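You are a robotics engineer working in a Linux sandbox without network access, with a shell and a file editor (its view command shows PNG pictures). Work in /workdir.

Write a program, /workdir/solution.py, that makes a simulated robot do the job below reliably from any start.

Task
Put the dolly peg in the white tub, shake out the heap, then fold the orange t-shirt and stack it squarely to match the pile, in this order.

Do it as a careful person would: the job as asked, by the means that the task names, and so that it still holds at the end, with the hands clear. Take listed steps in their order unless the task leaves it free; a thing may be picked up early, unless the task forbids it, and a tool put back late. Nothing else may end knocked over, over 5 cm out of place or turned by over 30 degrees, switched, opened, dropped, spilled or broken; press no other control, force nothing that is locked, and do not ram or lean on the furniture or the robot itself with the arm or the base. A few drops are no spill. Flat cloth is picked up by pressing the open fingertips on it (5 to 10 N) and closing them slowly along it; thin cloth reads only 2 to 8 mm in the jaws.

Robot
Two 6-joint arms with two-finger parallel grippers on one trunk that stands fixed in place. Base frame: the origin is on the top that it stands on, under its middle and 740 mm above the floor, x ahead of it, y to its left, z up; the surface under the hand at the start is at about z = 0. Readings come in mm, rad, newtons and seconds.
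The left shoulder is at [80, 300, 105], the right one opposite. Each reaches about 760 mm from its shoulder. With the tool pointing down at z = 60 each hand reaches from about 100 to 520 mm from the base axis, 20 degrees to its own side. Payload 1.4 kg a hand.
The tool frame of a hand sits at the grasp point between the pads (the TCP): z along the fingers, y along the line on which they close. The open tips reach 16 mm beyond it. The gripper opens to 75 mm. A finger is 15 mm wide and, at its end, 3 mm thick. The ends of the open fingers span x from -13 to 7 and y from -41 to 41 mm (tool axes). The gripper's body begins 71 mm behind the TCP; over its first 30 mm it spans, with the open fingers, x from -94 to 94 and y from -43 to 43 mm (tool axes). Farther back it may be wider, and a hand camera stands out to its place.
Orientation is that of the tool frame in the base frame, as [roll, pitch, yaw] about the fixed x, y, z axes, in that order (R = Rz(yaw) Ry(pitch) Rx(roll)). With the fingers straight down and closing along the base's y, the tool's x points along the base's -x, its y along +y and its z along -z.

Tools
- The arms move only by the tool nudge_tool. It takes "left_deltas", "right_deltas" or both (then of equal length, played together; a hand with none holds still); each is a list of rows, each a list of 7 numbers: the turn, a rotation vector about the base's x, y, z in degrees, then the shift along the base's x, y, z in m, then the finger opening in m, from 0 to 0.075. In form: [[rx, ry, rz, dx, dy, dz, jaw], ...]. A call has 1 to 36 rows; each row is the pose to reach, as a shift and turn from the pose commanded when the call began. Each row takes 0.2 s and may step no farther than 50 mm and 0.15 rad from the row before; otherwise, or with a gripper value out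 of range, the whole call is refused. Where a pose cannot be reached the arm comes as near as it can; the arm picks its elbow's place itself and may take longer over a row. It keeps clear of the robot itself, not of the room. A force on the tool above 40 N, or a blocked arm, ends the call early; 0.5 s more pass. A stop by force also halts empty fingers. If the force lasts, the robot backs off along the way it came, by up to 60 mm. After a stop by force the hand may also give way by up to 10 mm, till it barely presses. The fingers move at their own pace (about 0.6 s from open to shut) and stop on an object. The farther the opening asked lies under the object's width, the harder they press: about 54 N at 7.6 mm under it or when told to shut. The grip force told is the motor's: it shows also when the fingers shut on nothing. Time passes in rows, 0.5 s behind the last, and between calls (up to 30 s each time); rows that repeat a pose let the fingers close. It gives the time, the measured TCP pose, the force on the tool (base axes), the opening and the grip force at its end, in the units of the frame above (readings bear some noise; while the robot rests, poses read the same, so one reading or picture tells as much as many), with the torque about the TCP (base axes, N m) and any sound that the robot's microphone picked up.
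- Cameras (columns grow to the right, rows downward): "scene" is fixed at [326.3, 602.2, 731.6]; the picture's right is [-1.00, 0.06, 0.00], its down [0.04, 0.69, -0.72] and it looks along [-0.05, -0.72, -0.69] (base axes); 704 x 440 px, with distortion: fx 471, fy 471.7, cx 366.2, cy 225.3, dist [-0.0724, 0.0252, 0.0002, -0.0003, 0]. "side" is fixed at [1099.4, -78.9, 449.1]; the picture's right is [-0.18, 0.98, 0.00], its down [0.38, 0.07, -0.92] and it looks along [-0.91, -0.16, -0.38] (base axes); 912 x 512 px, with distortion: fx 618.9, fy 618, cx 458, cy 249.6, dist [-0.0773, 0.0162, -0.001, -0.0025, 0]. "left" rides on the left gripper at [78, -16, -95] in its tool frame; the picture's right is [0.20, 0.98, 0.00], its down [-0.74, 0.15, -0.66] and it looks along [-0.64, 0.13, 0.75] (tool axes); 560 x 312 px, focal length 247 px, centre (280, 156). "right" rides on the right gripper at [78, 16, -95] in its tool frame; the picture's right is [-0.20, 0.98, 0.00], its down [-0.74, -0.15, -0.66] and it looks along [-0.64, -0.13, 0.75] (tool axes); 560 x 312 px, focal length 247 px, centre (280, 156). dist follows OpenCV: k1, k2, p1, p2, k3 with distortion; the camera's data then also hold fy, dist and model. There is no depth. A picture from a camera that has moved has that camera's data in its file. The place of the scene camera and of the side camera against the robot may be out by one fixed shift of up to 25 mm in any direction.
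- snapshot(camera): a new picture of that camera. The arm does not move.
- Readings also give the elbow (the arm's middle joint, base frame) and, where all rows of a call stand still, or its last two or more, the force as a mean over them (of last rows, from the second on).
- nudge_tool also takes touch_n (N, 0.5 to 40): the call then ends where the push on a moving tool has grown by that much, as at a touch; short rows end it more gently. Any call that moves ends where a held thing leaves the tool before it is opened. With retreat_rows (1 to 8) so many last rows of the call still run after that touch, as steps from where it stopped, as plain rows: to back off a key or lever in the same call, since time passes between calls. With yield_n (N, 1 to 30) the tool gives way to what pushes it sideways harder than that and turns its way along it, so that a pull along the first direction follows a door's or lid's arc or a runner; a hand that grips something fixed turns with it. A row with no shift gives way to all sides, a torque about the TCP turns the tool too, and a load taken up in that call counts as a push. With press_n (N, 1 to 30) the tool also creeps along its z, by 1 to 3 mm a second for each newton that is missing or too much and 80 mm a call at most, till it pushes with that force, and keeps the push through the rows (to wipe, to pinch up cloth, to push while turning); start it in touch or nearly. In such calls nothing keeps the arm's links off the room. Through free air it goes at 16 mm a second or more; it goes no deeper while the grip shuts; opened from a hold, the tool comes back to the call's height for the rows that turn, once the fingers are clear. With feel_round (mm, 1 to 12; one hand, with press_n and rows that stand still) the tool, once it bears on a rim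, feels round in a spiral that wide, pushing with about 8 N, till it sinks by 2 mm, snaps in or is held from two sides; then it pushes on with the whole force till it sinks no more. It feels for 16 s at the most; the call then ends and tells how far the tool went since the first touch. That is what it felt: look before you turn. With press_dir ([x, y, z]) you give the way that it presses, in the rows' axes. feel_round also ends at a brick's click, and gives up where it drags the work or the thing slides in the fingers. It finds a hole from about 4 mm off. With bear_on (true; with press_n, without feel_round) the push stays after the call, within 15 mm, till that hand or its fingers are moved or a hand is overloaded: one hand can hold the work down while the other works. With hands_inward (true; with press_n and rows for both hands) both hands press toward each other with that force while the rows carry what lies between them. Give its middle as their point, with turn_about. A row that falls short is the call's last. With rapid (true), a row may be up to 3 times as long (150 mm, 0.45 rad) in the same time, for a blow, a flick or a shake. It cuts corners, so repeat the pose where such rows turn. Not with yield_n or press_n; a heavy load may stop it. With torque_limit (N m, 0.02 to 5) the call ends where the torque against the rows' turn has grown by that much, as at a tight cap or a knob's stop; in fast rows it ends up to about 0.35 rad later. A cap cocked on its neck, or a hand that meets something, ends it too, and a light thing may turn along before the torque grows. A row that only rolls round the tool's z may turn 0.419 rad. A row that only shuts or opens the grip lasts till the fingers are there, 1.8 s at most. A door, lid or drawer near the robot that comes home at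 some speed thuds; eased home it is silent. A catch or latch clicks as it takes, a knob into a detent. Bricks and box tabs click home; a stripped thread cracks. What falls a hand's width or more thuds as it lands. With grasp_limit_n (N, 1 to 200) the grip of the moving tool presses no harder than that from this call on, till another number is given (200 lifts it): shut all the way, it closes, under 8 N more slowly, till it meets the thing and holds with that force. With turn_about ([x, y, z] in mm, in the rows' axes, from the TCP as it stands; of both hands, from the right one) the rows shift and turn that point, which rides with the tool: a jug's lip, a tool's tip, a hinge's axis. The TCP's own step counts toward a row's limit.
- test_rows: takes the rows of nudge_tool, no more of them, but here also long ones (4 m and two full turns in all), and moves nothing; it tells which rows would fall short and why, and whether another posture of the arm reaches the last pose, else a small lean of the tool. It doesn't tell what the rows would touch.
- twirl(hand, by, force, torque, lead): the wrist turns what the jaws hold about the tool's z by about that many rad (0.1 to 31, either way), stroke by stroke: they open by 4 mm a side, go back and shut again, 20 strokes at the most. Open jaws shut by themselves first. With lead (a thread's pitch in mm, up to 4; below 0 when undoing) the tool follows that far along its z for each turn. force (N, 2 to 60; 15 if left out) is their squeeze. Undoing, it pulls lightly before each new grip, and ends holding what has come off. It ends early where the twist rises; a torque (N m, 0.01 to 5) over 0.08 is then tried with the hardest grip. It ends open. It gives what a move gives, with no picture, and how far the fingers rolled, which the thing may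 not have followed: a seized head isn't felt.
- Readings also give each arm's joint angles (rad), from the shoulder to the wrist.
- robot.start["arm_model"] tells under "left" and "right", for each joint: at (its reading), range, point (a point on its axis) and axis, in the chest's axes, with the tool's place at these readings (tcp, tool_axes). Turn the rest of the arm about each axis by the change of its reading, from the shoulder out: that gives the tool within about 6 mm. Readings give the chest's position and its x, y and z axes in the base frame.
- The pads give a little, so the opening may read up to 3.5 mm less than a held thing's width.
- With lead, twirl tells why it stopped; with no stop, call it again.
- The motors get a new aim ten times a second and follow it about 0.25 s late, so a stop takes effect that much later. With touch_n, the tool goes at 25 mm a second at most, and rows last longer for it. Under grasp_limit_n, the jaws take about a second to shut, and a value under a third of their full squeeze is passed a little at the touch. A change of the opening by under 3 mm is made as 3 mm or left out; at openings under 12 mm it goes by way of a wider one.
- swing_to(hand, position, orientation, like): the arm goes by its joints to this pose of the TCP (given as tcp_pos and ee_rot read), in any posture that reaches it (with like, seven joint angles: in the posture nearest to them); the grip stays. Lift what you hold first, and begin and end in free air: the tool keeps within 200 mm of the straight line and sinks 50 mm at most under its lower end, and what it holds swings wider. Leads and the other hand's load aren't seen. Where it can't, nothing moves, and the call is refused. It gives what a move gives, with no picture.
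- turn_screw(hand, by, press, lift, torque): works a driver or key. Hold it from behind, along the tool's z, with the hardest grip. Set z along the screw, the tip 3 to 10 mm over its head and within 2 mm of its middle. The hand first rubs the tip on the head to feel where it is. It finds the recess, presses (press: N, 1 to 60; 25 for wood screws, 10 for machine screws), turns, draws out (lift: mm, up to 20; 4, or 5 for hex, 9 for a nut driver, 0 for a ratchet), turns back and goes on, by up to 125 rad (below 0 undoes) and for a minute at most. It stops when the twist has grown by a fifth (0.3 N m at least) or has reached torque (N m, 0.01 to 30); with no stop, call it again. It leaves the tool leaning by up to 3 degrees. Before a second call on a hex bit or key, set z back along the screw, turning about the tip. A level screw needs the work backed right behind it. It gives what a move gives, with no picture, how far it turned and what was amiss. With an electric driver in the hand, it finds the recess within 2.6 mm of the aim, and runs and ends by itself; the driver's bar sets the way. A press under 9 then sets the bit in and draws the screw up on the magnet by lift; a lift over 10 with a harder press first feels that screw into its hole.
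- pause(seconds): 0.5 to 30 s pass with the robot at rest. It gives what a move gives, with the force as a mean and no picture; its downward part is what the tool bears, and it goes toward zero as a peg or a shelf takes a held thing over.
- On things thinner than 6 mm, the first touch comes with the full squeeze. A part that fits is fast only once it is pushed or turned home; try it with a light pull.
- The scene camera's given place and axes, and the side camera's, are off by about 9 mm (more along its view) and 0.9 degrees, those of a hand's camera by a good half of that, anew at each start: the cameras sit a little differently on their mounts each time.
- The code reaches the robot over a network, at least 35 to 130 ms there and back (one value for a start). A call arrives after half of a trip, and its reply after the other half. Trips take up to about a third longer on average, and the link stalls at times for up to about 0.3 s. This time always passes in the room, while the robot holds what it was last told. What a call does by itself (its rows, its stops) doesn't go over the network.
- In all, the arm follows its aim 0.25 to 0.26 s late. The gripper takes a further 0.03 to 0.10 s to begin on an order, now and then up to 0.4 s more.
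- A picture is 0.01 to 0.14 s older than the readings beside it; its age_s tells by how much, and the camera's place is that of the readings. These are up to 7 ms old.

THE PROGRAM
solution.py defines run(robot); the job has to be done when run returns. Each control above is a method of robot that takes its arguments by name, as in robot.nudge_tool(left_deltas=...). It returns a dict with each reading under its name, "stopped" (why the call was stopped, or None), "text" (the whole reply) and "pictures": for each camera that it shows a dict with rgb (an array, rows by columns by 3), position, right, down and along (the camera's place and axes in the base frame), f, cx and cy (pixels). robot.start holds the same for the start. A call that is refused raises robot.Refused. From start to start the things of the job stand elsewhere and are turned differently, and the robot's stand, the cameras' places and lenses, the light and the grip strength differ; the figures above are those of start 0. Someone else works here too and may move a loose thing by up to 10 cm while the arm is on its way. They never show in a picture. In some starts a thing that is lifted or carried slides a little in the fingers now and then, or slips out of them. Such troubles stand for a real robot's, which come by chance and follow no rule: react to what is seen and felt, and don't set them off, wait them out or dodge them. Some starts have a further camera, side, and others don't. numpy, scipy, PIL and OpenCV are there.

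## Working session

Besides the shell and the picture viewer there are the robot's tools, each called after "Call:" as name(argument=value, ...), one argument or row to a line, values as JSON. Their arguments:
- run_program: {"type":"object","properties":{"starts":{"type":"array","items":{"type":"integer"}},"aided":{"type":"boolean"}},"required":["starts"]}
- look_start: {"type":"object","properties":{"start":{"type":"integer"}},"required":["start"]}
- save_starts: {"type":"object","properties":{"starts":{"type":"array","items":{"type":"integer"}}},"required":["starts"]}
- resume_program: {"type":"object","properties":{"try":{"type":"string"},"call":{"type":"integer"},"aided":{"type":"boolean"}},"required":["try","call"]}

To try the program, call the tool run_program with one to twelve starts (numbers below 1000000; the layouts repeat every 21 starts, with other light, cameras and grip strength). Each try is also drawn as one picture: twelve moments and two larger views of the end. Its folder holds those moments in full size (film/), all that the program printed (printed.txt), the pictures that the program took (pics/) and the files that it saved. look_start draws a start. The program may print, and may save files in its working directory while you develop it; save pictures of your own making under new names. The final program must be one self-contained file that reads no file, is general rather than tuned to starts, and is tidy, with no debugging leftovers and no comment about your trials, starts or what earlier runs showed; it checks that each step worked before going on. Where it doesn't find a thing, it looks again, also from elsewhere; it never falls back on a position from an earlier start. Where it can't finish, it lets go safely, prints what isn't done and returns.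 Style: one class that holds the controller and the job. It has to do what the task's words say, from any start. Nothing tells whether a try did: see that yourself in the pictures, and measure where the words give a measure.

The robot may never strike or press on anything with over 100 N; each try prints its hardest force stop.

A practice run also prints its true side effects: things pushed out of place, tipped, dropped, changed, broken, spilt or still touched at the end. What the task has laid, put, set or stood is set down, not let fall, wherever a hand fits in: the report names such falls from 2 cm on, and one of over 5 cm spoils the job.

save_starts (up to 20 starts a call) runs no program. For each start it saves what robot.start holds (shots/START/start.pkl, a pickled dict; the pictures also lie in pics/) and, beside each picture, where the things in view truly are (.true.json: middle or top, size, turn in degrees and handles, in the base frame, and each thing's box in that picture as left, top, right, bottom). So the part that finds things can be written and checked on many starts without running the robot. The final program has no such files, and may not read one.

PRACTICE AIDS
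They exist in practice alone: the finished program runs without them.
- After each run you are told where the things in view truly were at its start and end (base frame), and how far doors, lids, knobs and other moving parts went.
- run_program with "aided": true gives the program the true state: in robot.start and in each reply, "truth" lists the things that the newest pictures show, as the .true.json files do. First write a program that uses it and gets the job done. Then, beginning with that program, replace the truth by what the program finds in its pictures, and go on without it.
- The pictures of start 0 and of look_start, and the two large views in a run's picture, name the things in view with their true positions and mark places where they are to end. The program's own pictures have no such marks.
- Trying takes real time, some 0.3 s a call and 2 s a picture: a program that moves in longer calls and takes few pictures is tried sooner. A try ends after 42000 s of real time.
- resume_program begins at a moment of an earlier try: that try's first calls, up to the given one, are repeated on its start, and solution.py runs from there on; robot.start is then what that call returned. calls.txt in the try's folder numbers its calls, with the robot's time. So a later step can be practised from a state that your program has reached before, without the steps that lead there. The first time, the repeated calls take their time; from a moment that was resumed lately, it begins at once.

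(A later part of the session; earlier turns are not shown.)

```bash
cd /workdir && cat src/30_vision.py src/40_peg.py
```

```text
    # ---- Cameras ----

    def view(self, hand):
        picture = self.robot.snapshot(camera=hand)['pictures'][hand]
        rgb = cv2.GaussianBlur(picture['rgb'].astype(np.float32), (0, 0), 0.7)
        return {'hand': hand, 'rgb': rgb * self.balance[hand], 'reading': self.reading(hand),
                'shut': self.width(hand) < 1, 'arms': [self.balls(h, self.joints(h)) for h in HANDS]}

    @staticmethod
    def mount(hand, error):
        """Place and axes (right, down, along) of a hand's camera in the tool frame."""
        s = SIDE[hand]
        axes = Job.euler('ZYX', PI / 2 - s * 0.2043, 0, 0) @ Job.euler('ZYX', 0, 0, -0.7168)
        return np.array([78, -16 * s, -95]) + error[9:12], Rotation.from_rotvec(error[6:9]).as_matrix() @ axes

    def camera(self, hand, reading, error):
        point, axes = self.forward(hand, reading + error[:6])
        shift, turn = self.mount(hand, error)
        return point + axes @ shift, axes @ turn

    def eye(self, view):
        return self.camera(view['hand'], view['reading'], self.error[view['hand']])

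    def project(self, view, points):
        centre, axes = self.eye(view)
        seen = (points - centre) @ axes
        pixels = CENTRE + FOCAL * seen[..., :2] / np.maximum(seen[..., 2:], 1)
        return np.where(seen[..., 2:] > 1, pixels, -1e4)

    @staticmethod
    def tint(rgb, plus, minus):
        return (rgb[..., plus] - rgb[..., minus]) / (rgb.sum(-1) + 30)

    def table_edges(self, view):
        """Two points (edge number, column, row) of each table edge that a view shows."""
        green, red = self.tint(view['rgb'], 1, 0), view['rgb'][..., 0]
        level, across, found = np.median(green[green > 0.02]), np.arange(-36, 36, 0.5), []
        (right, left, near), rng = TABLE, np.random.default_rng(0)
        for edge, (first, last, outward) in enumerate((((near, right, 0), (1100, right, 0), (0, -1, 0)),
                                                       ((near, left, 0), (1100, left, 0), (0, 1, 0)),
                                                       ((near, right, 0), (near, left, 0), (-1, 0, 0)))):
            points = np.linspace(first, last, 200)
            pixels = self.project(view, points)
            inside = (abs(pixels - CENTRE) < CENTRE + 25).all(1)
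            if inside.sum() < 5:
                continue
            start, end = pixels[inside][[0, -1]]
            along = (end - start) / np.linalg.norm(end - start)
            normal = np.array([-along[1], along[0]])
            normal *= np.sign(normal @ (self.project(view, points[inside][0] + outward) - start))
            steps = []
            for s in np.arange(0, np.linalg.norm(end - start), 4):
                scan = (start + s * along + across[:, None] * normal - 0.5).T[::-1]
                g, r = (map_coordinates(layer, scan, order=1, cval=np.nan) for layer in (green, red))
                for j in 12 + np.nonzero((g[12:-13] > 0.35 * level) & (g[13:-12] <= 0.35 * level))[0]:
                    if (g[j - 11:j - 4].min() > 0.5 * level and g[j + 5:j + 11].max() < -0.02
                            and r[j:j + 6].max() > r[j - 10:j - 5].mean() + 15):
                        rise = np.clip(np.diff(r[j - 4:j + 5]), 0, None) ** 2
                        steps.append((s, np.average(across[j - 4:j + 4] + 0.25, weights=rise)))
            if len(steps) < 12:
                continue
            s, off = np.array(steps).T
            pairs = [p for p in rng.choice(len(s), (60, 2)) if abs(s[p[0]] - s[p[1]]) > 15]
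            fits = [abs(off - np.polyval(np.polyfit(s[p], off[p], 1), s)) < 1 for p in pairs]
            good = max(fits, key=np.sum, default=s < 0)
            if good.sum() >= 12:
                line = np.polyfit(s[good], off[good], 1)
                for at in s[good].mean() + s[good].std() * np.array([-1, 1]):
                    found.append((edge, *(start + at * along + np.polyval(line, at) * normal)))
        return found

    def find_fingers(self, hand, views):
        """Keeps the outline of the shut fingers, which are dark in every view; gives their tip's pixel."""
        light = np.median([np.maximum(self.tint(v['rgb'], 1, 0) * 12, self.tint(v['rgb'], 0, 2) * 4)
                           for v in views], 0)
        _, labels = cv2.connectedComponents(cv2.morphologyEx(np.uint8(light < 0.45), cv2.MORPH_OPEN, np.ones((2, 2))))
        mask = labels == labels[280, 280]
        rows, columns = np.nonzero(mask[100:, 250:310])
        top = rows < rows.min() + 3
        self.fingers[hand] = cv2.dilate(np.uint8(mask), np.ones((9, 9))) > 0
        return np.array([250.5 + columns[top].mean(), 100.0 + rows.min()])

    def calibrate(self):
        """Finds the joints' offsets and the cameras' seats from the table's edges and the fingertips."""
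        views = []
        self.move(self.shifted(dict.fromkeys(HANDS, 120 * UP)), dict.fromkeys(HANDS, 0.0), step=60)
        for postures in [dict.fromkeys(HANDS, q) for q in CALIBRATION] + SURVEY[:1]:
            self.move(postures, step=90, hold=3)
            views += [self.view(h) for h in HANDS]
        self.fit_calibration(views)

    def fit_calibration(self, views):
        tips, seen = {}, {}
        for hand in HANDS:
            own = [v for v in views if v['hand'] == hand]
            mat = np.median([np.nanmedian(self.from_above(v, v['rgb'])[40:380, 60:450], (0, 1)) for v in own], 0)
            self.balance[hand] = np.float32(MAT / mat)
            for v in own:
                v['rgb'] *= self.balance[hand]
            tips[hand] = self.find_fingers(hand, own)
            seen[hand] = np.array([[*v['reading'], *e] for v in own for e in self.table_edges(v)]).reshape(-1, 9)
        spread = np.r_[np.tile([0.012, 0.01, 0.012, 0.03, 0.03, 0.03, 0.006, 0.006, 0.006, 3, 3, 3], 2), 8, 8, 8, 0.01]

        def misses(x):
            table, turn, out = TABLE + x[24:27], self.euler('ZYX', x[27], 0, 0), []
            anchors = np.array([[0, table[0], 0], [0, table[1], 0], [table[2], 0, 0]]) @ turn.T
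            for hand, error in zip(HANDS, x[:24].reshape(2, 12)):
                shift, axes = self.mount(hand, error)
                tip = (APEX - shift) @ axes
                out.append(CENTRE + FOCAL * tip[:2] / tip[2] - tips[hand])
                edge = seen[hand][:, 6].astype(int)
                centre, axes = self.camera(hand, seen[hand][:, :6], error)
                line = np.einsum('nji,nj->ni', axes, np.cross(anchors[edge] - centre, turn.T[edge // 2]))
                out.append(((line[:, :2] * (seen[hand][:, 7:] - CENTRE)).sum(1) + FOCAL * line[:, 2])
                           / np.hypot(line[:, 0], line[:, 1]))
            return np.concatenate(out)

        x = np.zeros(28)
        for scale in (4.0, 0.7):
            x = least_squares(lambda y: np.r_[np.arcsinh(misses(y) / scale) * scale / 0.7, y / spread],
                              x, x_scale=spread).x
        self.error = dict(zip(HANDS, x[:24].reshape(2, 12)))
        self.table = np.append(TABLE + x[24:27], x[27])
        for hand in HANDS:
            self.goal[hand] = self.command[hand] - self.lead[hand] + self.error[hand][:6]
        return misses(x)

    def from_above(self, view, layer, height=3.0):
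        """A layer of a view, drawn on the map's grid as if all lay at one height; NaN where it is unseen."""
        rows, columns = np.indices(GRID)
        points = np.dstack([ORIGIN[0] + CELL * columns, ORIGIN[1] + CELL * rows, np.full(GRID, height)])
        pixels = np.float32(self.project(view, points) - 0.5)
        return cv2.remap(np.float32(layer), pixels[..., 0], pixels[..., 1], cv2.INTER_LINEAR, borderValue=(np.nan,) * 3)

    def hidden(self, view):
        """The pixels of a view that show the robot itself."""
        rgb, (centre, axes) = view['rgb'], self.eye(view)
        if view['shut']:
            mask = np.uint8(self.fingers[view['hand']])
        else:
            grey = (self.tint(rgb, 1, 0) < 0.03) & (abs(self.tint(rgb, 0, 2)) < 0.15) & (rgb.sum(2) < 330)
            _, labels = cv2.connectedComponents(cv2.morphologyEx(np.uint8(grey), cv2.MORPH_OPEN, np.ones((3, 3))))
            mask = cv2.dilate(np.uint8(np.isin(labels, labels[240:][labels[240:] > 0])), np.ones((7, 7)))
        for hand, balls in zip(HANDS, view['arms']):
            first = 13 if hand == view['hand'] else 0
            for ball, radius in zip(balls[first:], RADII[first:]):
                depth = (ball - centre) @ axes[:, 2]
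                if depth > 0.5 * np.linalg.norm(ball - centre):
                    cv2.circle(mask, np.int32(self.project(view, ball)).tolist(), int(FOCAL * (radius + 12) / depth), 1, -1)
        return mask > 0

    def colours(self, view):
        """Masks of a view for the mat, pale wood, the orange cloth, white and blue."""
        rgb = np.minimum(view['rgb'], 255 * self.balance[view['hand']].min())
        warm, green = self.tint(rgb, 0, 2), self.tint(rgb, 1, 0)
        mat = (green > 0.022) & (abs(warm) < 0.1)
        light = rgb.sum(2) / (np.median(rgb[mat].sum(1)) if mat.sum() > 3000 else 300)
        mat &= light < 1.45
        return {'mat': mat, 'wood': ~mat & (warm > 0.075) & (green > -0.115) & (light > 0.8), 'orange': (warm > 0.15) & (green < -0.01),
                'white': ~mat & (abs(warm) <= 0.075) & (light > 0.75), 'pale': (warm < 0.13) & (light > 1.15),
                'blue': (warm < -0.1) & (self.tint(rgb, 2, 1) > 0.04)}

    def chart(self, views, kinds, height=3.0):
        """Map of the table: 1 where the views show one of these colours, 0 where not, NaN where unseen."""
        rows, columns = np.indices(GRID)
        x, y = ORIGIN[0] + CELL * columns, ORIGIN[1] + CELL * rows
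        total, weights = np.zeros(GRID), np.zeros(GRID)
        for view in views:
            colours, centre = self.colours(view), self.eye(view)[0]
            shown = np.where(self.hidden(view), np.nan, np.any([colours[k] for k in kinds], 0))
            layer = self.from_above(view, shown, height)
            weight = np.isfinite(layer) / ((x - centre[0]) ** 2 + (y - centre[1]) ** 2 + centre[2] ** 2) ** 2
            total, weights = total + weight * np.nan_to_num(layer), weights + weight
        across = y - self.table[3] * x
        total[(across < self.table[0] + 14) | (across > self.table[1] - 14)] = 0
        return total / np.where(weights > 0, weights, np.nan)

    @staticmethod
    def outlines(chart, least=300.0):
        """Outlines (mm) of the patches of a map, the largest first."""
        found = cv2.findContours(np.uint8(chart > 0.5), cv2.RETR_EXTERNAL, cv2.CHAIN_APPROX_NONE)[0]
        found = [np.float32(ORIGIN + CELL * c[:, 0]) for c in found]
        return sorted((c for c in found if cv2.contourArea(c) > least), key=cv2.contourArea, reverse=True)

    def box(self, outline):
        """Centre, length, width and the heading of the long side of the least rectangle round an outline."""
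        centre, (a, b), angle = cv2.minAreaRect(outline)
        along = (np.radians(angle) + (PI / 2 if b > a else 0)) % PI
        return {'centre': np.array(centre), 'length': max(a, b) + CELL, 'width': min(a, b) + CELL, 'along': along}

    def overlook(self, hand, spot, height, pixel=(280, 70)):
        """A posture from which the camera looks steeply down on a spot and shows it at a pixel."""
        ray = np.append((np.array(pixel) - CENTRE) / FOCAL, 1)
        target, seed = np.append(spot, 0), np.array([0.0, 0.3, 1.2, 1.2, 1.1, 1.6])
        error = np.append(np.zeros(6), self.error[hand][6:])

        def misses(q):
            centre, axes = self.camera(hand, q, error)
            sight = (target - centre) / np.linalg.norm(target - centre)
            return np.r_[(centre - target - height * UP) * [1, 1, 2], 900 * (axes @ ray / np.linalg.norm(ray) - sight),
                         25 * (q - seed)]

        return least_squares(misses, seed, bounds=(LOW + [0.15, 0.15, 0.65, 0.15, 0.15, 0.15], HIGH - 0.15)).x

    def survey(self):
        """Views of the working area from both hands."""
        self.rise(HANDS)
        for hand in list(self.adrift):
            self.regain(hand)
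        views = []
        for postures in SURVEY[::-1]:
            self.move(postures, dict.fromkeys(HANDS, 0.0), step=90, hold=3)
            views += [self.view(h) for h in HANDS]
        return views

    # ---- The peg and the tub ----

    def find_peg(self, views):
        for outline in self.outlines(self.chart(views, ['wood'], 9.0)):
            peg = self.box(outline)
            if 70 < peg['length'] < 150 and peg['width'] < 38:
                return peg
        return None

    def find_tub(self, views):
        white = cv2.morphologyEx(np.nan_to_num(self.chart(views, ['white'], 24.0)), cv2.MORPH_OPEN, np.ones((3, 3)))
        for outline in self.outlines(white, 3000):
            tub = self.box(outline)
            if 120 < tub['length'] < 190 and 85 < tub['width'] < 145 and cv2.contourArea(cv2.convexHull(outline)) > 11000:
                self.blocks['tub'] = {**tub, 'height': 45.0}
                return tub
        return None

    def search(self, name, find, spot=None, height=330.0):
        """Looks for a thing with the right hand: above the spot where it was last seen, then over the table."""
        spots = [] if spot is None else [spot]
        for spot in spots + [(x, y) for x in (500, 700, 300) for y in (-260, -60)]:
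            self.rise(['right'])
            views = []
            for pixel in ((160, 110), (400, 110)):
                self.move({'right': self.overlook('right', spot, height, pixel)}, step=90, hold=3)
                views.append(self.view('right'))
            thing = find(views)
            if thing is not None:
                return thing
        raise RuntimeError(f'the {name} was not found')

    def across(self, thing, height):
        """The right hand's posture at a height over a long thing, to close across it."""
        outward = self.heading(thing['centre'] - [BASE_X, -BASE_Y])
        heading = thing['along'] + PI * (np.cos(thing['along'] - outward) > 0.25)
        return self.posture('right', np.append(thing['centre'], height), self.tool(heading))

    def take_peg(self, peg):
        """Closes the right hand on the peg; gives the tool's height at the grasp, or None."""
        self.move({'right': self.across(peg, 150.0)}, {'right': 75.0}, step=90)
        for _ in range(4):
            self.move({'right': self.across(peg, 100.0)}, hold=2)
            seen = self.find_peg([self.view('right')])
            if seen is None or np.linalg.norm(seen['centre'] - peg['centre']) > 120:
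                return None
            moved, peg = np.linalg.norm(seen['centre'] - peg['centre']), seen
            if moved < 12:
                break
        self.move({'right': self.across(peg, 70.0)}, {'right': 36.0}, rows=2, hold=1)
        self.settle(['right'])
        self.touch_down({'right': self.across(peg, TIP + 14)}, 22.0)
        self.move(self.shifted({'right': (self.place('right')[2] + 2 - self.aim('right')[0][2]) * UP}))
        self.send({'right': [self.command['right']] * 3}, {'right': [0.0] * 3}, grasp_limit_n=25)
        height = self.place('right')[2]
        self.rise(['right'], 110.0)
        return height if 8 < self.width('right') < 24 else None

    def put_peg_in_tub(self):
        tub = self.search('tub', self.find_tub)
        peg = None
        for _ in range(5):
            peg = self.search('peg', self.find_peg, None if peg is None else peg['centre'])
            if np.linalg.norm(peg['centre'] - tub['centre']) < 45:
                return tub
            height = self.take_peg(peg)
            if height is not None:
                tub = self.search('tub', self.find_tub, tub['centre'])
                self.move({'right': self.across(tub, 150.0)}, step=60)
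                self.move({'right': self.across(tub, 95.0)})
                self.settle(['right'])
                if self.width('right') > 8:
                    self.touch_down({'right': self.across(tub, height + 18)}, 18.0)
                    self.set_jaws({'right': 30.0})
                    peg = tub
            self.rise(['right'])
            self.send({'right': [self.command['right']]}, {'right': [0.0]}, grasp_limit_n=200)
            tub = self.search('tub', self.find_tub, tub['centre'])
        raise RuntimeError('the peg did not get into the tub')
```

```bash
cd /workdir && cat src/50_cloth.py src/60_unfold.py
```

```text
    # ---- Handling cloth ----

    def cloth(self, views):
        """The outline of the orange shirt."""
        found = self.outlines(self.chart(views, ['orange'], 5.0), 4000)
        if not found:
            raise RuntimeError('the shirt was not found')
        return found[0]

    def spot(self, tip, out, offset, axes, play=80.0):
        """A grasp at an offset from a tip of the outline; out leads off the cloth, play lets the tip wander along its edge."""
        out = out / np.linalg.norm(out)
        return {'tip': np.array(tip, float), 'out': out, 'offset': offset - self.depth * out, 'axes': axes, 'play': play}

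    def closing(self, hand, point, line):
        """Upright tool axes that close along a line, with the camera on the side that suits the arm."""
        natural = self.heading(point - [BASE_X, SIDE[hand] * BASE_Y]) + PI - 0.45 * SIDE[hand]
        camera = self.heading(line) + PI / 2
        return self.tool(camera + PI * (np.cos(camera - natural) < 0))

    @staticmethod
    def leaning(axes, lean):
        """Tool axes tipped so that the fingers point toward a level vector, by its length in rad."""
        return Rotation.from_rotvec([lean[1], -lean[0], 0]).as_matrix() @ axes

    def fingertips(self, hand):
        point, axes = self.aim(hand)
        return point + TIP * axes[:, 2]

    def grasps(self, spots, height):
        return self.postures({h: np.append(s['tip'] + s['offset'], height) for h, s in spots.items()},
                             {h: s['axes'] for h, s in spots.items()}, level=True, ahead=TIP)

    def rim(self, view, height):
        """The points of the shirt's outline that a view shows."""
        chart = self.chart([view], ['orange'], height)
        rim = (chart > 0.5) & (cv2.dilate(np.uint8(chart <= 0.5), np.ones((3, 3))) > 0)
        return ORIGIN + CELL * np.argwhere(rim)[:, ::-1]

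    def refind(self, hand, spot, height):
        """Finds the tip of a spot anew from close by; the flatter the camera looks at it, the less that counts."""
        view = self.view(hand)
        sight = self.eye(view)[0] - np.append(spot['tip'], height)
        trust = np.interp(sight[2] / np.linalg.norm(sight), [0.5, 0.75], [0, 1])
        points = self.rim(view, height + 5) - spot['tip']
        points = points[np.linalg.norm(points, axis=1) < 50]
        if len(points) >= 10:
            score = points @ spot['out'] - (points @ spot['out'][::-1].dot(np.diag([-1, 1]))) ** 2 / spot['play']
            spot['tip'] = spot['tip'] + trust * points[score > score.max() - 1.5].mean(0)
        elif trust > 0.5:
            raise Mishap('the cloth is not where it was seen')

    def pinch(self, spots, opening, height=0.0):
        """Presses open fingertips on the cloth, closes them along it and lifts it a little."""
        def raised(by):
            return self.shifted(dict.fromkeys(spots, by * UP), grasps)

        def pressed(postures):
            return {h: q + self.load(h, q, -PINCH * UP) for h, q in postures.items()}

        grasps = self.grasps(spots, height)
        high, low = raised(130), raised(55)
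        self.move({h: [high[h], low[h]] for h in spots}, dict.fromkeys(spots, 75.0), step=70, hold=2)
        for hand, spot in spots.items():
            self.refind(hand, spot, height)
        grasps = self.grasps(spots, height)
        self.move(raised(35), dict.fromkeys(spots, opening), rows=2, hold=1)
        legs = raised(16), raised(8), raised(3), pressed(raised(3))
        self.move({h: [leg[h] for leg in legs] for h in spots}, step=22, hold=1)
        for _ in range(3):
            self.move(pressed(self.shifted({h: (self.place(h) - self.forward(h, grasps[h])[0]) * UP for h in spots}, grasps)))
            try:
                self.move({h: self.goal[h] for h in spots}, dict.fromkeys(spots, 0.0), rows=3, hold=1)
                return self.carry(raised(25))
            except Mishap:
                if not self.state['stopped'] or max(self.jaw[h] for h in spots) == 0:
                    raise
        raise Mishap('the cloth keeps leaving the fingers')

    def carry(self, ways, step=45.0, hold=0):
        """Moves hands that hold cloth."""
        self.move(ways, step=step, hold=hold)
        if min(self.width(h) for h in ways) < 0.4:
            raise Mishap('the cloth is not in the fingers')

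    def course(self, waypoints, axes=None):
        """Postures that take the fingertips through waypoints (each a point for every hand).

        The tools keep near to the axes, which are given once or for each waypoint, else near to their present ones.
        """
        near, ways = self.goal, {h: [] for h in waypoints[0]}
        axes = axes or self.axes()
        for points, wanted in zip(waypoints, axes if isinstance(axes, list) else [axes] * len(waypoints)):
            near = self.postures(points, wanted, near=near, ahead=TIP)
            for hand in ways:
                ways[hand].append(near[hand])
        return ways

    def release(self, opening=45.0, away=None):
        """Lets go of cloth that the hands have brought down, and leaves it upward or by a level shift for each."""
        away = away or dict.fromkeys(HANDS, np.zeros(2))
        self.move({h: self.goal[h] for h in away}, dict.fromkeys(away, opening), hold=1)
        low, high = (self.shifted({h: np.append(part * away[h], z) for h in away}) for part, z in ((0.7, 10), (1, 65)))
        self.move({h: [low[h], high[h]] for h in away})

    def pair(self, x, z, span, y=MIDDLE, turn=0.0):
        """Points for the two hands, a span apart round a middle, side by side unless they are turned."""
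        return {h: np.append([x, y] + SIDE[h] * span / 2 * self.unit(PI / 2 + turn), z) for h in HANDS}

    def axes(self):
        return {h: self.aim(h)[1] for h in HANDS}

    def facing(self, lean, turn=0.0, inside=False):
        """Tools side by side that lean toward each other, with the cameras outside or the left one inside."""
        return {'left': self.tool(turn - PI / 2, -lean) if inside else self.tool(turn + PI / 2, lean),
                'right': self.tool(turn - PI / 2, lean)}

    def stretch(self):
        """Draws the hands apart until the cloth between them is taut; gives their distance."""
        for _ in range(16):
            span = self.place('left')[1] - self.place('right')[1]
            if self.aim('left')[0][1] - self.aim('right')[0][1] > span + 15:
                break
            self.carry(self.shifted({h: np.array([0, 13.0 * SIDE[h], 0]) for h in HANDS}))
        return span

    def shake(self):
        high = {h: self.goal[h] for h in HANDS}
        low = self.shifted(dict.fromkeys(HANDS, np.array([-30.0, 0, -70])))
        self.carry({h: [low[h], low[h], high[h], high[h]] * 2 for h in HANDS}, step=140)

    # ---- Shaking out and spreading ----

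    def tip_spot(self, hand, tip, centre):
        out = (tip - centre) / np.linalg.norm(tip - centre)
        return self.spot(tip, out, -16 * out, self.closing(hand, tip, out[::-1] * [-1, 1]))

    def take_tips(self, left, right):
        self.pinch({'left': self.tip_spot('left', left, right), 'right': self.tip_spot('right', right, left)}, 40.0)

    def take_heap(self, outline, anew):
        """Takes the cloth by its two farthest tips or, anew, by one of them and the tip that stands out between.

        Where they lie close, one is first drawn away.
        """
        hull = cv2.convexHull(outline)[:, 0].astype(float)
        apart = np.linalg.norm(hull[:, None] - hull, axis=-1)
        tips = hull[list(np.unravel_index(apart.argmax(), apart.shape))]
        if anew:
            apex = hull[abs((hull - tips[0]) @ self.unit(self.heading(tips[1] - tips[0]) + PI / 2)).argmax()]
            tips = [apex, max(tips, key=lambda p: np.linalg.norm(p - apex))]
        left, right = sorted(tips, key=lambda p: -p[1] - 0.3 * p[0])
        if np.linalg.norm(left - right) > 350 or anew:
            return self.take_tips(left, right)
        self.move({'right': PARK}, step=90)
        self.pinch({'left': self.tip_spot('left', left, right)}, 40.0)
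        toward = np.array([480.0, 160.0]) - right
        left = right + 390 * toward / np.linalg.norm(toward)
        self.carry(self.course([{'left': np.append(left, 50)}]))
        self.move({'right': SURVEY[1]['right']}, step=90, hold=3)
        outline = self.cloth([self.view('right')])
        right = outline[np.linalg.norm(outline - left, axis=1).argmax()]
        self.pinch({'right': self.tip_spot('right', right, left)}, 40.0)

    def hang(self, height, span, inside=False):
        """Holds the cloth up, draws it taut from a span between the hands and shakes it; gives their distance."""
        left, right = (self.fingertips(h) for h in HANDS)
        first, turn = np.linalg.norm((left - right)[:2]), self.wrap(self.heading(left - right) - PI / 2)
        way, axes = [], []
        if max(left[2], right[2]) < 100:
            way, axes = [{h: self.fingertips(h) + 100 * UP for h in HANDS}], [self.axes()]
        for part in np.linspace(0, 1, 2 + int(abs(turn) / 0.5))[1:]:
            x, y, z, wide = (1 - part) * np.r_[(left + right)[:2] / 2, 150, first] + part * np.array([330, MIDDLE, height, span])
            way.append(self.pair(x, z, wide, y, (1 - part) * turn))
            axes.append(self.facing(0.3, (1 - part) * turn, inside))
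        self.carry(self.course(way, axes), step=70)
        span = self.stretch()
        self.shake()
        return span

    def unwind(self, upper, span):
        """Shakes the cloth as it hangs from one hand, so that what is wound round its held edge falls open."""
        lower = HANDS[upper == 'left']
        below = np.array([350, 30 + SIDE[lower] * 0.28 * span, 490 - 0.75 * span])
        ways = self.course([{upper: np.array([x, 30 + SIDE[upper] * 0.17 * span, z]), lower: below}
                            for x, z in ((385, 490), (315, 400))], self.facing(0.3))
        self.carry({h: way[0] for h, way in ways.items()}, step=70)
        self.carry({h: [low, low, high, high] * 2 for h, (high, low) in ways.items()}, step=140)

    def shake_out(self):
        """Shakes the held cloth and lays it down, drawing it toward the robot."""
        span = self.hang(425, np.linalg.norm(self.place('left') - self.place('right')))
        for hand in HANDS:
            self.unwind(hand, span)
        self.carry(self.course([self.pair(330, 425, span - 10)], self.facing(0.3)), step=70)
        self.shake()
        way = ((530, 320), (510, 250), (390, 120), (265, 20), (215, 5))
        self.carry(self.course([self.pair(x, z, span, 15) for x, z in way], self.facing(0.3)))
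        self.release()

    def find_hem(self, outline):
        """The corners of the hem where it lies flat (left, right, as seen from the neck), or None."""
        points = outline.astype(float)
        corners = [int(np.linalg.norm(points - c, axis=1).argmin()) for c in cv2.approxPolyDP(outline, 5, True)[:, 0]]
        best, least = None, 1.0
        for first in corners:
            ring = np.roll(points, -first, 0) - points[first]
            for last in (np.array(corners) - first) % len(points):
                width = np.linalg.norm(ring[last])
                if not (270 < width < 345 and 45 < last < len(ring) - 90):
                    continue
                along = ring[last] / width
                inward = np.array([along[1], -along[0]])
                sides = np.array([ring[-45], ring[last + 45] - ring[last]])
                sides /= np.linalg.norm(sides, axis=1)[:, None]
                fault = (abs(ring[:last] @ inward).max() / 28) ** 2 + ((1 - sides @ inward) / 0.3).sum()
                if fault < least:
                    best, least = (points[first], points[first] + ring[last]), fault
        return best

    @staticmethod
    def corners(outline, out):
        """The corners (left, right, looking outward) of the end of an outline to which out leads."""
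        left = out[::-1] * [-1, 1]
        return [outline[(outline @ (out + side * left)).argmax()].astype(float) for side in (1, -1)]

    def face_up(self, views, outline):
        """Whether the star on the shirt's front shows."""
        inside = cv2.fillPoly(np.zeros(GRID, np.uint8), [np.int32((outline - ORIGIN) / CELL)], 1)
        inside = cv2.distanceTransform(inside, cv2.DIST_L2, 3) * CELL > 30
        stars = [inside & (self.chart([view], ['pale'], 5.0) > 0.5) for view in views]
        return max(star.sum() for star in stars) * CELL ** 2 > 700

    def take_hem(self, corners):
        """Takes the hem's corners (left, right, looking outward), with the hands facing each other."""
        left = (corners[0] - corners[1]) / np.linalg.norm(corners[0] - corners[1])
        out, sides = left[::-1] * [1, -1], [(corners[0], left), (corners[1], -left)]
        sides = sides if left @ [0.6, 1] > 0 else sides[::-1]
        axes = self.facing(0.25, self.heading(sides[0][1]) - PI / 2)
        self.pinch({hand: self.spot(tip, side + out, -14 * out - 13 * side, axes[hand])
                    for hand, (tip, side) in zip(HANDS, sides)}, 30.0)

    def spread(self, sideways):
        """Shakes the shirt by its hem and lays it down, drawing it toward the robot or to the right; gives that way.

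        Taken up again from the side, the shirt has changed hands and so comes to lie on its other face.
        """
        span = self.hang(455, 250.0)
        if sideways:
            way = ((360, 50, 445, 0.5), (375, 60, 430, 1.0), (380, 85, 390, 1.45), (375, 115, 290, 1.5),
                   (360, 100, 200, 1.5), (350, 20, 105, 1.5), (345, -40, 30, 1.5), (345, -65, 8, 1.5))
        else:
            way = ((515, 85, 455, 0), (622, 85, 425, 0), (608, 85, 370, 0), (480, 75, 245, 0), (340, 60, 115, 0),
                   (230, 48, 30, 0), (182, MIDDLE, 8, 0))
        self.carry(self.course([self.pair(x, z, span, y, turn) for x, y, z, turn in way],
                               [self.facing(0.3, turn) for *_, turn in way]))
        self.release()
        return self.unit(PI + way[-1][3])

    def put_down(self):
        """After a mishap: lays out across the table what a hand still holds, and lets go."""
        held = [h for h in HANDS if self.jaw[h] == 0 and self.width(h) > 0.4]
        try:
            if len(held) == 1 and self.aim(held[0])[0][2] > 100:
                hand, other = held[0], HANDS[held[0] == 'left']
                self.move({other: PARK}, step=90)
                way = [{hand: np.array([370, MIDDLE + SIDE[hand] * y, z])}
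                       for y, z in ((-70, 380), (-70, 250), (110, 80), (200, 8))]
                self.move(self.course(way, self.facing(0.3)), step=45)
            elif held:
                self.move(self.course([{h: np.append(self.fingertips(h)[:2], 8) for h in held}]), step=45)
            self.release()
        except Mishap:
            self.set_jaws(dict.fromkeys(HANDS, 45.0))

    def lies_flat(self, outline):
        shirt = self.measure(outline)
        return 280 < shirt['width'] < 340 and shirt['length'] > 370 and cv2.contourArea(outline) > 118000

    def flatten(self):
        """Shakes the shirt out and spreads it until it lies flat on its back with the neck far; gives its outline."""
        drawn, shakes, spreads = None, 0, 0
        for _ in range(14):
            try:
                views = self.survey()
                outline = self.cloth(views)
                neck_far = drawn is not None and drawn[0] < -0.7
                face_down = neck_far and not self.face_up(views, outline)
                if neck_far and not face_down and self.lies_flat(outline):
                    return outline
                hem = self.find_hem(outline) if drawn is None else self.corners(outline, drawn)
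                if shakes and spreads < 5 and hem and 240 < np.linalg.norm(hem[0] - hem[1]) < 350:
                    spreads, self.depth = spreads + 1, 3.0 * (spreads % 3)
                    self.take_hem(hem)
                    drawn = None
                    drawn = self.spread(face_down)
                else:
                    drawn, spreads = None, 0
                    self.take_heap(outline, shakes % 2)
                    self.shake_out()
                    shakes += 1
            except Mishap:
                self.put_down()
        raise RuntimeError('the shirt did not come to lie flat')
```

```bash
cd /workdir && cat dev/base.py dev/ed.py dev/strokes.sh; tail -60 /tmp/full035.py; tail -40 solution.py
```

```text
"""development wrapper: builds Job from src/, logs, stores state for resuming"""
import sys,glob,os,time,pickle,copy
sys.path.insert(0,'/workdir/dev')
SRC=''.join(open(f).read() for f in sorted(glob.glob('/workdir/src/*.py')))
exec(compile(SRC,'job','exec'))
np.set_printoptions(precision=2,suppress=True,linewidth=200)
def I(v): return '('+','.join(str(int(round(float(a)))) for a in v)+')'
def V(*a): return np.array(a,float)
def startno(): return int(os.getcwd().split('start')[-1].split('_')[0])
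def P(f): return pickle.load(open(f,'rb'))
class Tap:
    """counts and logs the robot's calls"""
    def __init__(s,robot,job): s.r=robot; s.job=job; s.start=robot.start; s.Refused=robot.Refused
    def __getattr__(s,name):
        def call(**kw):
            j=s.job; r=getattr(s.r,name)(**kw); j.n+=1; j.truth=r.get('truth') or j.truth
            if name!='nudge_tool': j.store()
            if name=='snapshot':
                c=kw['camera']; pic=dict(r['pictures'][c]); cv2.imwrite(f'p{j.n:03d}_{c}.png',pic['rgb'][...,::-1])
                pic.update(balance=j.balance.get(c),arms=[j.balls(h,j.joints(h)) for h in HANDS],cam=c,truth=r.get('truth'),error=copy.deepcopy(j.error),reading={h:j.reading(h) for h in HANDS},jaw={h:j.width(h) for h in HANDS}); pickle.dump(pic,open(f'p{j.n:03d}_{c}.pkl','wb'))
            elif name!='nudge_tool': j.log(f'[{j.n}] {name}',r['text'][:200].replace('\n',' '))
            return r
        return call
class Dev(Job):
    SKIP=('robot','state','out','t0','hist','truth')
    def __init__(s,robot,resume=None):
        s.n=0; s.truth=robot.start.get('truth'); s.t0=time.time(); s.out=open('log.txt','w',buffering=1); s.hist={}; s.fresh=False
        Job.__init__(s,Tap(robot,s))
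        if resume:
            s.__dict__.update(P(f'/workdir/runs/{resume[0]}/st{resume[1]:03d}.pkl'))
            s.n=resume[1]
    def store(s):
        d={k:v for k,v in s.__dict__.items() if k not in s.SKIP and k!='SKIP'}; pickle.dump(d,open(f'st{s.n:03d}.pkl','wb'))
    def log(s,*a): print(*a,file=s.out)
    def send(s,commands,jaws,**o):
        try: Job.send(s,commands,jaws,**o)
        finally: s.note(commands); s.store()
    def note(s,commands):
        r=s.state; f=sys._getframe(2); names=[]
        while f and len(names)<2:
            if f.f_code.co_name not in('move','<dictcomp>','run','g','carry'): names.append(f.f_code.co_name)
            if f.f_code.co_name=='run': break
            f=f.f_back
        txt=f"[{s.n}] {'<'.join(names)} t={r['time_s']:.0f}/{time.time()-s.t0:.0f} {r['stopped'] or ''}"
        for h in commands: txt+=f" |{h[0]} {I(s.place(h))} e{I(s.place(h)-s.aim(h)[0])} F{I(r[h+'_contact_force'])} w={r[h+'_grip_width']}"
        s.log(txt)
        for l in r['text'].split('\n'):
            if not l.startswith(('left_','right_','time_s','chest','left joints','right joints')): s.log('     >',l)
        with open('dyn.pkl','ab') as o: pickle.dump((s.n,{h:(s.command[h],s.reading(h),r[h+'_contact_force'],r[h+'_wrist_torque'],s.lead[h]) for h in commands}),o)
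    def refind(s,h,spot,z):
        t=spot['tip'].copy()
        try: Job.refind(s,h,spot,z)
        finally: s.log('    refind',h,I(t),I(spot['tip']-t))
    def tell(s,what=''):
        T={}
        for c in ('scene','side'):
            s.snap(c); T.update({t['name']:t for t in s.truth or []})
        s.log('TRUE',what,*[f"{n.split()[1]} {I(t['centre'][:2])} {t['yaw']:.0f}" for n,t in T.items() if n.startswith('folded')],*[f"orange {' '.join(map(I,t['corners']))} neck {I(t['neck'])}" for n,t in T.items() if n.startswith('orange')])
    def stroke(s,p,h,a,b,hd,pushed):
        s.log('STROKE',h,'pile',I(p['centre']),round(np.degrees(p['along'])),I([p['length'],p['width']]),'at',I(a),'by',I(b-a),'heading',round(np.degrees(hd)))
        try: Job.stroke(s,p,h,a,b,hd,pushed)
        finally: s.tell()
    def put_down(s): s.log('MISHAP',sys.exc_info()[1]); print(s.n,sys.exc_info()[1]); Job.put_down(s)
    def watch(s,*names):
        for name in names:
            def g(*a,name=name,f=getattr(s,name),**k):
                try: return f(*a,**k)
                finally: s.log('    after',name); s.snap('scene'); s.shirt()
            setattr(s,name,g); s.SKIP=s.SKIP+(name,)
    def snap(s,*cams):
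        for c in cams:
            try: s.robot.snapshot(camera=c)
            except s.robot.Refused: pass
    def shirt(s):
        for t in (s.truth or []):
            if t['name'].startswith('orange'): s.log('    own',*map(I,t['own_corners']),'neck',I(t['neck']),'open',t['lies_open'],'top',t['top_z'],'box',*map(I,t['corners'])); return t
def offline(run,call=None):
    j=Job.__new__(Job); f=sorted(glob.glob(f'/workdir/runs/{run}/st*.pkl'))[-1] if call is None else f'/workdir/runs/{run}/st{call:03d}.pkl'
    j.__dict__.update(P(f)); j.log=print; return j
def asview(f):
    p=P(f); h=p['cam']; return {'hand':h,'rgb':cv2.GaussianBlur(p['rgb'].astype(np.float32),(0,0),0.7)*np.float32(p.get('balance',1)),'reading':p['reading'][h],'shut':p['jaw'][h]<1,'truth':p['truth'],'arms':p.get('arms',[])}
def variant():
    """takes the next entry of /workdir/queue.txt"""
    import fcntl
    with open('/workdir/queue.txt','r+') as f:
        fcntl.flock(f,fcntl.LOCK_EX); l=f.read().strip().split('\n'); f.seek(0); f.truncate(); f.write('\n'.join(l[1:])+'\n')
    print(l[0]); return eval('dict('+l[0]+')')
def sub(f,a,b):
    f=f if f.startswith(('/','dev','sol')) else '/workdir/src/'+[g for g in sorted(__import__('os').listdir('/workdir/src')) if g.startswith(f)][0]
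    s=open(f).read(); assert s.count(a)==1,(f,s.count(a),a); open(f,'w').write(s.replace(a,b))
def method(f,name,text):
    """replaces (or appends) a method"""
    import re,os
    f='/workdir/src/'+[g for g in sorted(os.listdir('/workdir/src')) if g.startswith(f)][0]
    s=open(f).read(); m=re.search(r'(    @staticmethod\n)?    def '+name+r'\(.*?(?=\n    (def |@|# -)|\Z)',s,re.S)
    text=text.strip('\n')+'\n' if text else ''
    s=s[:m.start()]+text+s[m.end()+(0 if text else 1):] if m else s+'\n'+text
    open(f,'w').write(s)
#!/bin/bash
# strokes.sh run starts...
r=$1; shift; for k in "$@"; do echo "== $k $(grep -m1 '^P' /workdir/runs/${r}_start$k/log.txt | cut -c1-80)"; grep -E "^(STROKE|TRUE|HOME|BACK)" /workdir/runs/${r}_start$k/log.txt | sed -e 's/ orange.*//' -e 's/STROKE \(.\)[a-z]* pile/\1/' -e 's/ heading.*//' -e 's/ ([0-9]*,[0-9]*) at/ at/' -e 's/blue/b/' -e 's/white/w/' | awk '/^TRUE/{printf " =>%s\n",substr($0,6);next}{printf "%s ",$0}' | cut -c1-120; done
import sys,traceback; sys.path.insert(0,'/workdir/dev')
from base import *
class D(Dev):
    def lay_on(s,p,span):
        s.log('LAY',I(p['centre']),round(np.degrees(p['along'])),round(span)); s.snap('side'); Job.lay_on(s,p,span); s.tell('laid')
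    def release(s,*a,**k):
        s.log('RELEASE',s.n,sys._getframe(1).f_code.co_name); s.snap('scene'); Job.release(s,*a,**k)
    def hang(s,*a):
        r=Job.hang(s,*a); s.log('HUNG',s.n,sys._getframe(1).f_code.co_name,round(r)); s.snap('side'); return r
    def survey(s):
        if time.time()-s.t0>4300: raise RuntimeError('dev time')
        v=Job.survey(s); s.log('LOOK',s.n,sys._getframe(1).f_code.co_name); s.snap('side'); s.shirt(); return v
    def measure(s,o):
        m=Job.measure(s,o); s.log('MEASURE',I(m['origin']),m['axes'][1],I([m['width'],m['length'],cv2.contourArea(o)])); return m
def run(robot):
    j=D(robot); j.P=dict(t1=(32,18),t2=(32,18),t3=(40,14),trail=0.0,twist=0,lean=0.2,way=((50,85),(120,150),(180,150),(150,90),(95,48),(45,24),(12,8))); j.P.update(variant()); j.log('P',j.P)
    try:
        j.calibrate(); j.put_peg_in_tub(); home=j.look_at_pile(j.search('pile',j.find_pile,V(700,-200))); j.home=j.blocks['pile']=home; j.log('HOME',I(home['centre']),round(np.degrees(home['along'])),I([home['length'],home['width']]))
        j.flatten(); j.fold()
        j.stack(home); j.tell('end')
    except Exception as e: print(j.n,repr(e)); j.log(traceback.format_exc()); j.snap('scene','side')
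    j.store()
import sys,traceback; sys.path.insert(0,'/workdir/dev')
from base import *
def run(robot):
    j=Dev(robot); k=startno(); j.P=dict(z=9 if k<21 else 12,pitch=0.72 if k%2 else 0.58); j.log('P',j.P); print(j.P)
    try:
        j.calibrate(); j.search('tub',j.find_tub); home=j.look_at_pile(j.search('pile',j.find_pile,V(700,-200))); j.home=j.blocks['pile']=home; j.log('HOME',I(home['centre']),round(np.degrees(home['along'])),I([home['length'],home['width']])); j.tell()
        p=j.move_pile(home,V(395,20),PI/2,25,False); j.log('BACK')
        j.move_pile(p,home['centre'],home['along'],22,True)
    except Exception as e: print(j.n,repr(e)); j.log(traceback.format_exc()); j.snap('scene','side')
    j.store()
```

```bash
cd /workdir && dev/strokes.sh 037 3 8 13 16 20 21 23 28
```

```text
== 3 P {'z': 9, 'pitch': 0.72}
HOME (826,-153) 121 (221,184)  => b (812,-163) 30 w (823,-161) 28
r (826,-153) 121 at (747,-121) by (-61,110)  => b (751,-87) 19 w (757,-86) 16
r (766,-78) 112 at (698,-38) by (-86,110)  => b (671,-7) 11 w (675,-6) 8
r (684,-3) 103 at (643,-5) by (-110,21)  => b (569,7) 10 w (573,8) 8
r (577,13) 101 at (588,5) by (-110,2)  => b (471,-3) 9 w (476,-1) 6
r (476,0) 100 at (464,-28) by (-86,23)  => b (396,12) 6 w (404,14) 4
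BACK l (399,14) 95 at (265,27) by (138,17)  =>
r (484,9) 68 at (339,4) by (134,-33)  => b (541,-4) 7 w (544,0) 6
l (550,1) 99 at (411,38) by (139,6)  =>
r (621,-9) 66 at (488,17) by (127,-54)  => b (689,-22) -8 w (703,-23) -10
r (700,-17) 85 at (560,-78) by (119,-28)  => b (731,-9) 15 w (730,-7) 11
l (747,-2) 106 at (687,137) by (18,-134)  =>
r (773,-89) 116 at (662,24) by (62,-110)  => b (828,-145) 29 w (832,-141) 24
r (845,-134) 120 at (686,-129) by (46,30)  => b (835,-142) 25 w (835,-139) 22
r (852,-131) 117 at (696,-117) by (45,25)  => b (844,-139) 21 w (837,-137) 21
r (863,-126) 113 at (707,-102) by (37,16)  => b (849,-138) 19 w (839,-137) 20
r (866,-126) 111 at (712,-96) by (37,15)  => b (854,-137) 16 w (839,-136) 20
r (874,-124) 108 at (721,-86) by (38,12)  => b (858,-136) 12 w (838,-136) 20
r (877,-126) 103 at (744,-148) by (39,9)  => b (867,-135) 11 w (847,-134) 19
r (886,-126) 103 at (752,-142) by (39,9)  => w (847,-134) 19 b (867,-135) 11
== 8 P {'z': 9, 'pitch': 0.58}
HOME (786,-211) 119 (223,189)  => b (770,-216) 27 w (781,-214) 24
r (786,-211) 119 at (753,-152) by (-66,110)  => b (712,-120) 32 w (724,-118) 29
r (724,-116) 125 at (699,-135) by (-103,110)  => b (619,-35) 27 w (633,-32) 24
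r (631,-31) 119 at (596,-59) by (-110,40)  => b (524,-11) 26 w (538,-8) 23
r (534,-10) 117 at (520,-65) by (-110,26)  => b (436,4) 15 w (443,6) 12
r (443,3) 103 at (409,-56) by (-59,29)  => b (394,20) 7 w (402,21) 5
BACK l (399,18) 97 at (262,48) by (138,-2)  => b (394,20) 7 w (402,21) 5
l (404,19) 99 at (263,61) by (138,2)  => b (394,20) 7 w (402,21) 5
l (404,19) 99 at (262,68) by (138,2)  => b (394,20) 7 w (402,21) 5
l (404,19) 99 at (262,71) by (138,3)  => b (397,20) 5 w (405,21) 4
r (444,1) 105 at (317,-39) by (136,30)  => b (528,57) 38 w (505,62) 28
l (540,58) 129 at (430,160) by (98,-98)  =>
r (596,-33) 129 at (455,41) by (99,-92)  => w (664,-83) 37 b (687,-82) 47
r (694,-77) 138 at (625,62) by (95,-101)  => w (678,-101) 30 b (728,-158) 20
r (743,-153) 111 at (636,-28) by (46,-108)  => w (678,-101) 30 b (729,-158) 19
r (744,-157) 111 at (638,-37) by (46,-105)  => w (679,-100) 29 b (729,-158) 19
r (745,-156) 111 at (639,-36) by (44,-106)  => w (679,-100) 29 b (729,-158) 19
r (745,-157) 111 at (636,-35) by (44,-106)  => w (680,-100) 29 b (729,-158) 19
r (745,-157) 111 at (637,-36) by (43,-106)  => w (680,-100) 29 b (729,-159) 18
r (744,-156) 110 at (636,-35) by (43,-108)  => w (680,-100) 28 b (729,-159) 18
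== 13 P {'z': 9, 'pitch': 0.72}
HOME (731,-284) 96 (225,187)  => b (734,-267) 7 w (738,-265) 4
r (731,-284) 96 at (713,-355) by (5,110)  => b (740,-167) 5 w (746,-165) 2
r (739,-187) 96 at (723,-248) by (-19,110)  => b (722,-71) 1 w (732,-72) -2
r (728,-85) 90 at (689,-99) by (-110,110)  => b (624,19) -2 w (637,17) -5
r (625,4) 87 at (642,2) by (-110,41)  => b (531,40) -1 w (544,39) -4
r (530,29) 86 at (534,44) by (-109,-4)  => b (439,22) -1 w (453,21) -5
r (437,14) 88 at (453,24) by (-42,8)  => b (409,22) -2 w (423,22) -5
BACK l (408,15) 88 at (277,44) by (138,10)  =>
r (470,-1) 63 at (326,10) by (131,-45)  => b (539,-7) 3 w (546,-3) 1
l (541,-16) 94 at (406,25) by (122,4)  =>
l (588,-28) 70 at (470,36) by (135,-29)  =>
r (650,-62) 53 at (523,-9) by (121,-68)  => b (725,-85) -17 w (734,-85) -20
r (728,-97) 75 at (608,-34) by (127,-55)  => b (812,-118) -26 w (813,-119) -29
r (816,-135) 65 at (658,-154) by (48,-26)  => b (822,-116) -23 w (823,-117) -26
r (826,-137) 69 at (672,-165) by (50,-23)  => b (831,-117) -17 w (836,-117) -20
r (837,-138) 74 at (685,-177) by (52,-18)  => b (842,-116) -10 w (852,-115) -13
r (849,-135) 81 at (702,-191) by (54,-11)  => b (842,-116) -10 w (852,-115) -13
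r (843,-132) 80 at (697,-188) by (53,-13)  => b (850,-114) -7 w (862,-111) -10
r (858,-131) 84 at (715,-197) by (50,-7)  => b (857,-112) -3 w (867,-109) -5
r (866,-127) 89 at (729,-207) by (40,-1)  => b (860,-111) -1 w (868,-107) -4
r (869,-127) 89 at (732,-210) by (40,-1)  => b (861,-110) -1 w (869,-107) -4
== 16 P {'z': 9, 'pitch': 0.58}
HOME (780,-218) 88 (223,189)  => b (765,-226) -3 w (776,-228) -5
r (780,-218) 88 at (731,-245) by (-23,110)  => b (765,-226) -3 w (776,-228) -5
r (784,-219) 90 at (736,-225) by (-25,110)  => b (743,-140) -8 w (759,-143) -10
r (758,-137) 84 at (732,-73) by (-59,102)  => b (701,-48) -1 w (713,-49) -3
r (715,-49) 90 at (670,-48) by (-110,62)  => b (593,6) -1 w (607,5) -4
r (603,10) 88 at (599,9) by (-110,4)  => b (491,1) -3 w (507,1) -5
r (498,6) 88 at (503,10) by (-102,15)  => b (403,6) -3 w (420,5) -5
BACK l (409,10) 87 at (278,39) by (138,-13)  => b (403,6) -3 w (420,5) -5
l (414,7) 90 at (281,42) by (139,-2)  => b (403,6) -3 w (420,5) -5
l (413,9) 88 at (282,48) by (139,-2)  => b (403,6) -3 w (420,5) -5
l (415,8) 90 at (281,56) by (137,-9)  => b (403,6) -3 w (420,5) -5
l (415,8) 90 at (281,56) by (137,-9)  => b (403,6) -3 w (420,5) -5
l (413,8) 88 at (282,62) by (137,-21)  => b (403,6) -3 w (420,5) -5
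l (415,7) 90 at (281,41) by (138,-15)  => b (403,6) -3 w (420,5) -5
l (415,9) 90 at (281,57) by (137,-18)  => b (403,6) -3 w (420,5) -5
l (412,10) 88 at (280,50) by (137,-23)  => b (403,6) -3 w (420,5) -5
l (415,8) 90 at (281,56) by (137,-9)  => b (403,6) -3 w (420,5) -5
l (415,8) 90 at (281,56) by (137,-9)  => b (403,6) -3 w (420,5) -5
l (415,8) 90 at (281,56) by (137,-9)  => b (403,6) -3 w (420,5) -5
l (414,9) 89 at (281,46) by (138,-13)  => b (403,6) -3 w (420,5) -5
l (414,8) 90 at (281,72) by (138,-14)  => b (403,6) -3 w (420,5) -5
== 20 P {'z': 9, 'pitch': 0.58}
HOME (793,-204) 125 (220,186)  => b (800,-194) 35 w (811,-192) 33
r (793,-204) 125 at (746,-155) by (-97,109)  => b (712,-107) 41 w (722,-105) 37
r (706,-116) 133 at (679,-84) by (-101,110)  => b (632,-23) 45 w (642,-21) 41
r (626,-33) 138 at (614,-62) by (-110,101)  => b (545,54) 44 w (556,56) 41
r (542,47) 135 at (537,-9) by (-107,58)  => b (461,94) 37 w (475,96) 33
r (458,89) 126 at (540,65) by (-80,-109)  => b (398,4) 24 w (409,6) 20
r (390,2) 113 at (363,-81) by (-49,60)  => b (371,48) 17 w (376,50) 13
r (365,40) 106 at (404,103) by (51,-40)  => b (409,13) 7 w (416,15) 4
BACK l (404,10) 98 at (269,22) by (138,1)  =>
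r (490,0) 75 at (354,3) by (136,-26)  => b (585,-2) 4 w (591,1) 1
r (579,-7) 94 at (449,-37) by (138,-9)  => b (666,15) 26 w (673,18) 23
l (663,7) 117 at (614,151) by (49,-130)  =>
l (695,-83) 108 at (588,41) by (35,-104)  =>
r (734,-116) 115 at (638,6) by (57,-127)  => b (786,-176) 44 w (789,-173) 40
r (782,-182) 135 at (693,-55) by (50,-42)  => b (796,-191) 41 w (797,-184) 39
== 21 P {'z': 12, 'pitch': 0.72}
HOME (811,-168) 87 (229,186)  => b (807,-180) -5 w (819,-182) -7
r (811,-168) 87 at (754,-162) by (-47,110)  => b (767,-98) -12 w (779,-102) -14
r (774,-89) 80 at (711,-113) by (-110,109)  => b (675,-24) -26 w (679,-32) -29
r (676,-21) 65 at (634,2) by (-110,37)  => b (571,5) -25 w (577,-1) -28
r (573,11) 66 at (602,37) by (-110,21)  => b (474,15) -22 w (481,10) -25
r (473,21) 69 at (464,91) by (-102,-6)  => b (402,3) -9 w (420,2) -11
BACK l (401,6) 81 at (267,20) by (138,-7)  =>
r (498,-12) 70 at (350,-24) by (135,-31)  => b (567,-7) -3 w (576,-7) -5
l (570,-12) 89 at (442,60) by (139,-8)  =>
r (642,-42) 54 at (502,-5) by (121,-64)  => b (716,-61) -19 w (716,-61) -19
l (715,-60) 74 at (610,56) by (111,-20)  => w (721,-68) -23 b (754,-92) -44
== 23 P {'z': 12, 'pitch': 0.72}
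HOME (767,-235) 112 (219,184)  => b (763,-242) 20 w (769,-239) 17
r (767,-235) 112 at (750,-169) by (-72,107)  => b (704,-149) 25 w (715,-147) 23
r (706,-145) 119 at (677,-93) by (-44,110)  => b (670,-48) 26 w (682,-46) 23
r (671,-46) 119 at (647,-32) by (-110,81)  => b (578,22) 29 w (592,25) 26
r (580,24) 121 at (554,-10) by (-110,-19)  => b (480,-7) 26 w (495,-3) 24
r (480,-9) 116 at (456,-83) by (-110,46)  => b (401,23) 12 w (408,25) 9
r (402,21) 103 at (366,-52) by (-32,21)  => b (383,32) 7 w (393,34) 4
BACK l (383,30) 98 at (245,65) by (138,0)  => b (383,32) 7 w (393,34) 4
l (385,31) 98 at (246,72) by (138,0)  => b (389,28) 3 w (393,34) 4
l (404,19) 97 at (268,52) by (138,-3)  =>
r (516,-31) 71 at (370,-52) by (136,-26)  => b (588,-9) 3 w (583,5) 2
r (593,-18) 95 at (462,-17) by (138,-6)  => w (627,14) 7 b (680,11) 21
l (685,11) 114 at (666,164) by (37,-132)  => w (631,-25) -10 b (655,-68) -4
r (658,-69) 87 at (650,-219) by (26,136)  => w (630,-20) -9 b (655,26) 9
l (658,24) 100 at (598,163) by (33,-135)  =>
r (672,-80) 99 at (546,-137) by (90,10)  => w (648,-76) -7 b (706,-65) 16
l (710,-63) 108 at (661,78) by (23,-120)  => b (706,-65) 16 w (648,-76) -7
l (708,-63) 106 at (664,83) by (18,-120)  => b (706,-65) 16 w (648,-76) -7
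l (708,-61) 106 at (656,83) by (19,-137)  => b (706,-65) 16 w (648,-76) -7
l (707,-63) 104 at (654,79) by (18,-132)  => b (706,-65) 16 w (648,-76) -7
l (709,-60) 107 at (660,83) by (21,-128)  => b (706,-65) 16 w (648,-76) -7
== 28 P {'z': 12, 'pitch': 0.58}
HOME (741,-185) 108 (218,184)  => b (745,-189) 17 w (749,-187) 14
r (741,-185) 108 at (707,-128) by (-45,110)  => b (711,-101) 19 w (716,-99) 16
r (705,-100) 112 at (683,-94) by (-110,109)  => b (619,-11) 19 w (626,-8) 16
r (614,-9) 110 at (638,-32) by (-110,21)  => b (522,0) 17 w (528,3) 15
r (514,4) 107 at (499,-35) by (-109,27)  => b (436,8) 7 w (443,11) 4
r (427,12) 96 at (432,-31) by (-35,8)  => b (411,10) 5 w (421,13) 2
BACK l (401,12) 92 at (266,46) by (138,-14)  =>
r (478,3) 71 at (352,51) by (128,-54)  => b (575,-26) -16 w (569,-23) -19
r (571,-21) 76 at (449,29) by (128,-52)  => w (622,-42) -22 b (665,-59) -18
r (660,-54) 73 at (523,-53) by (104,-47)  => w (643,-44) -17 b (716,-57) 4
l (710,-53) 95 at (680,96) by (-8,-138)  =>
r (731,-128) 108 at (663,2) by (21,-88)  => w (642,-57) -20 b (738,-135) 19
r (733,-126) 111 at (665,6) by (22,-84)  => w (642,-56) -20 b (738,-135) 19
r (733,-127) 110 at (664,4) by (23,-85)  => w (642,-56) -20 b (738,-135) 19
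r (733,-126) 111 at (665,6) by (22,-84)  => w (642,-56) -20 b (738,-135) 19
r (734,-126) 111 at (665,5) by (26,-91)  => w (643,-56) -20 b (738,-135) 19
r (733,-127) 110 at (664,4) by (23,-86)  => w (643,-56) -20 b (738,-135) 19
r (732,-129) 108 at (662,3) by (23,-92)  => w (644,-55) -21 b (739,-135) 18
r (735,-127) 110 at (664,5) by (21,-83)  => w (644,-54) -21 b (739,-135) 18
r (733,-129) 108 at (661,3) by (18,-86)  => w (646,-52) -23 b (740,-134) 18
```

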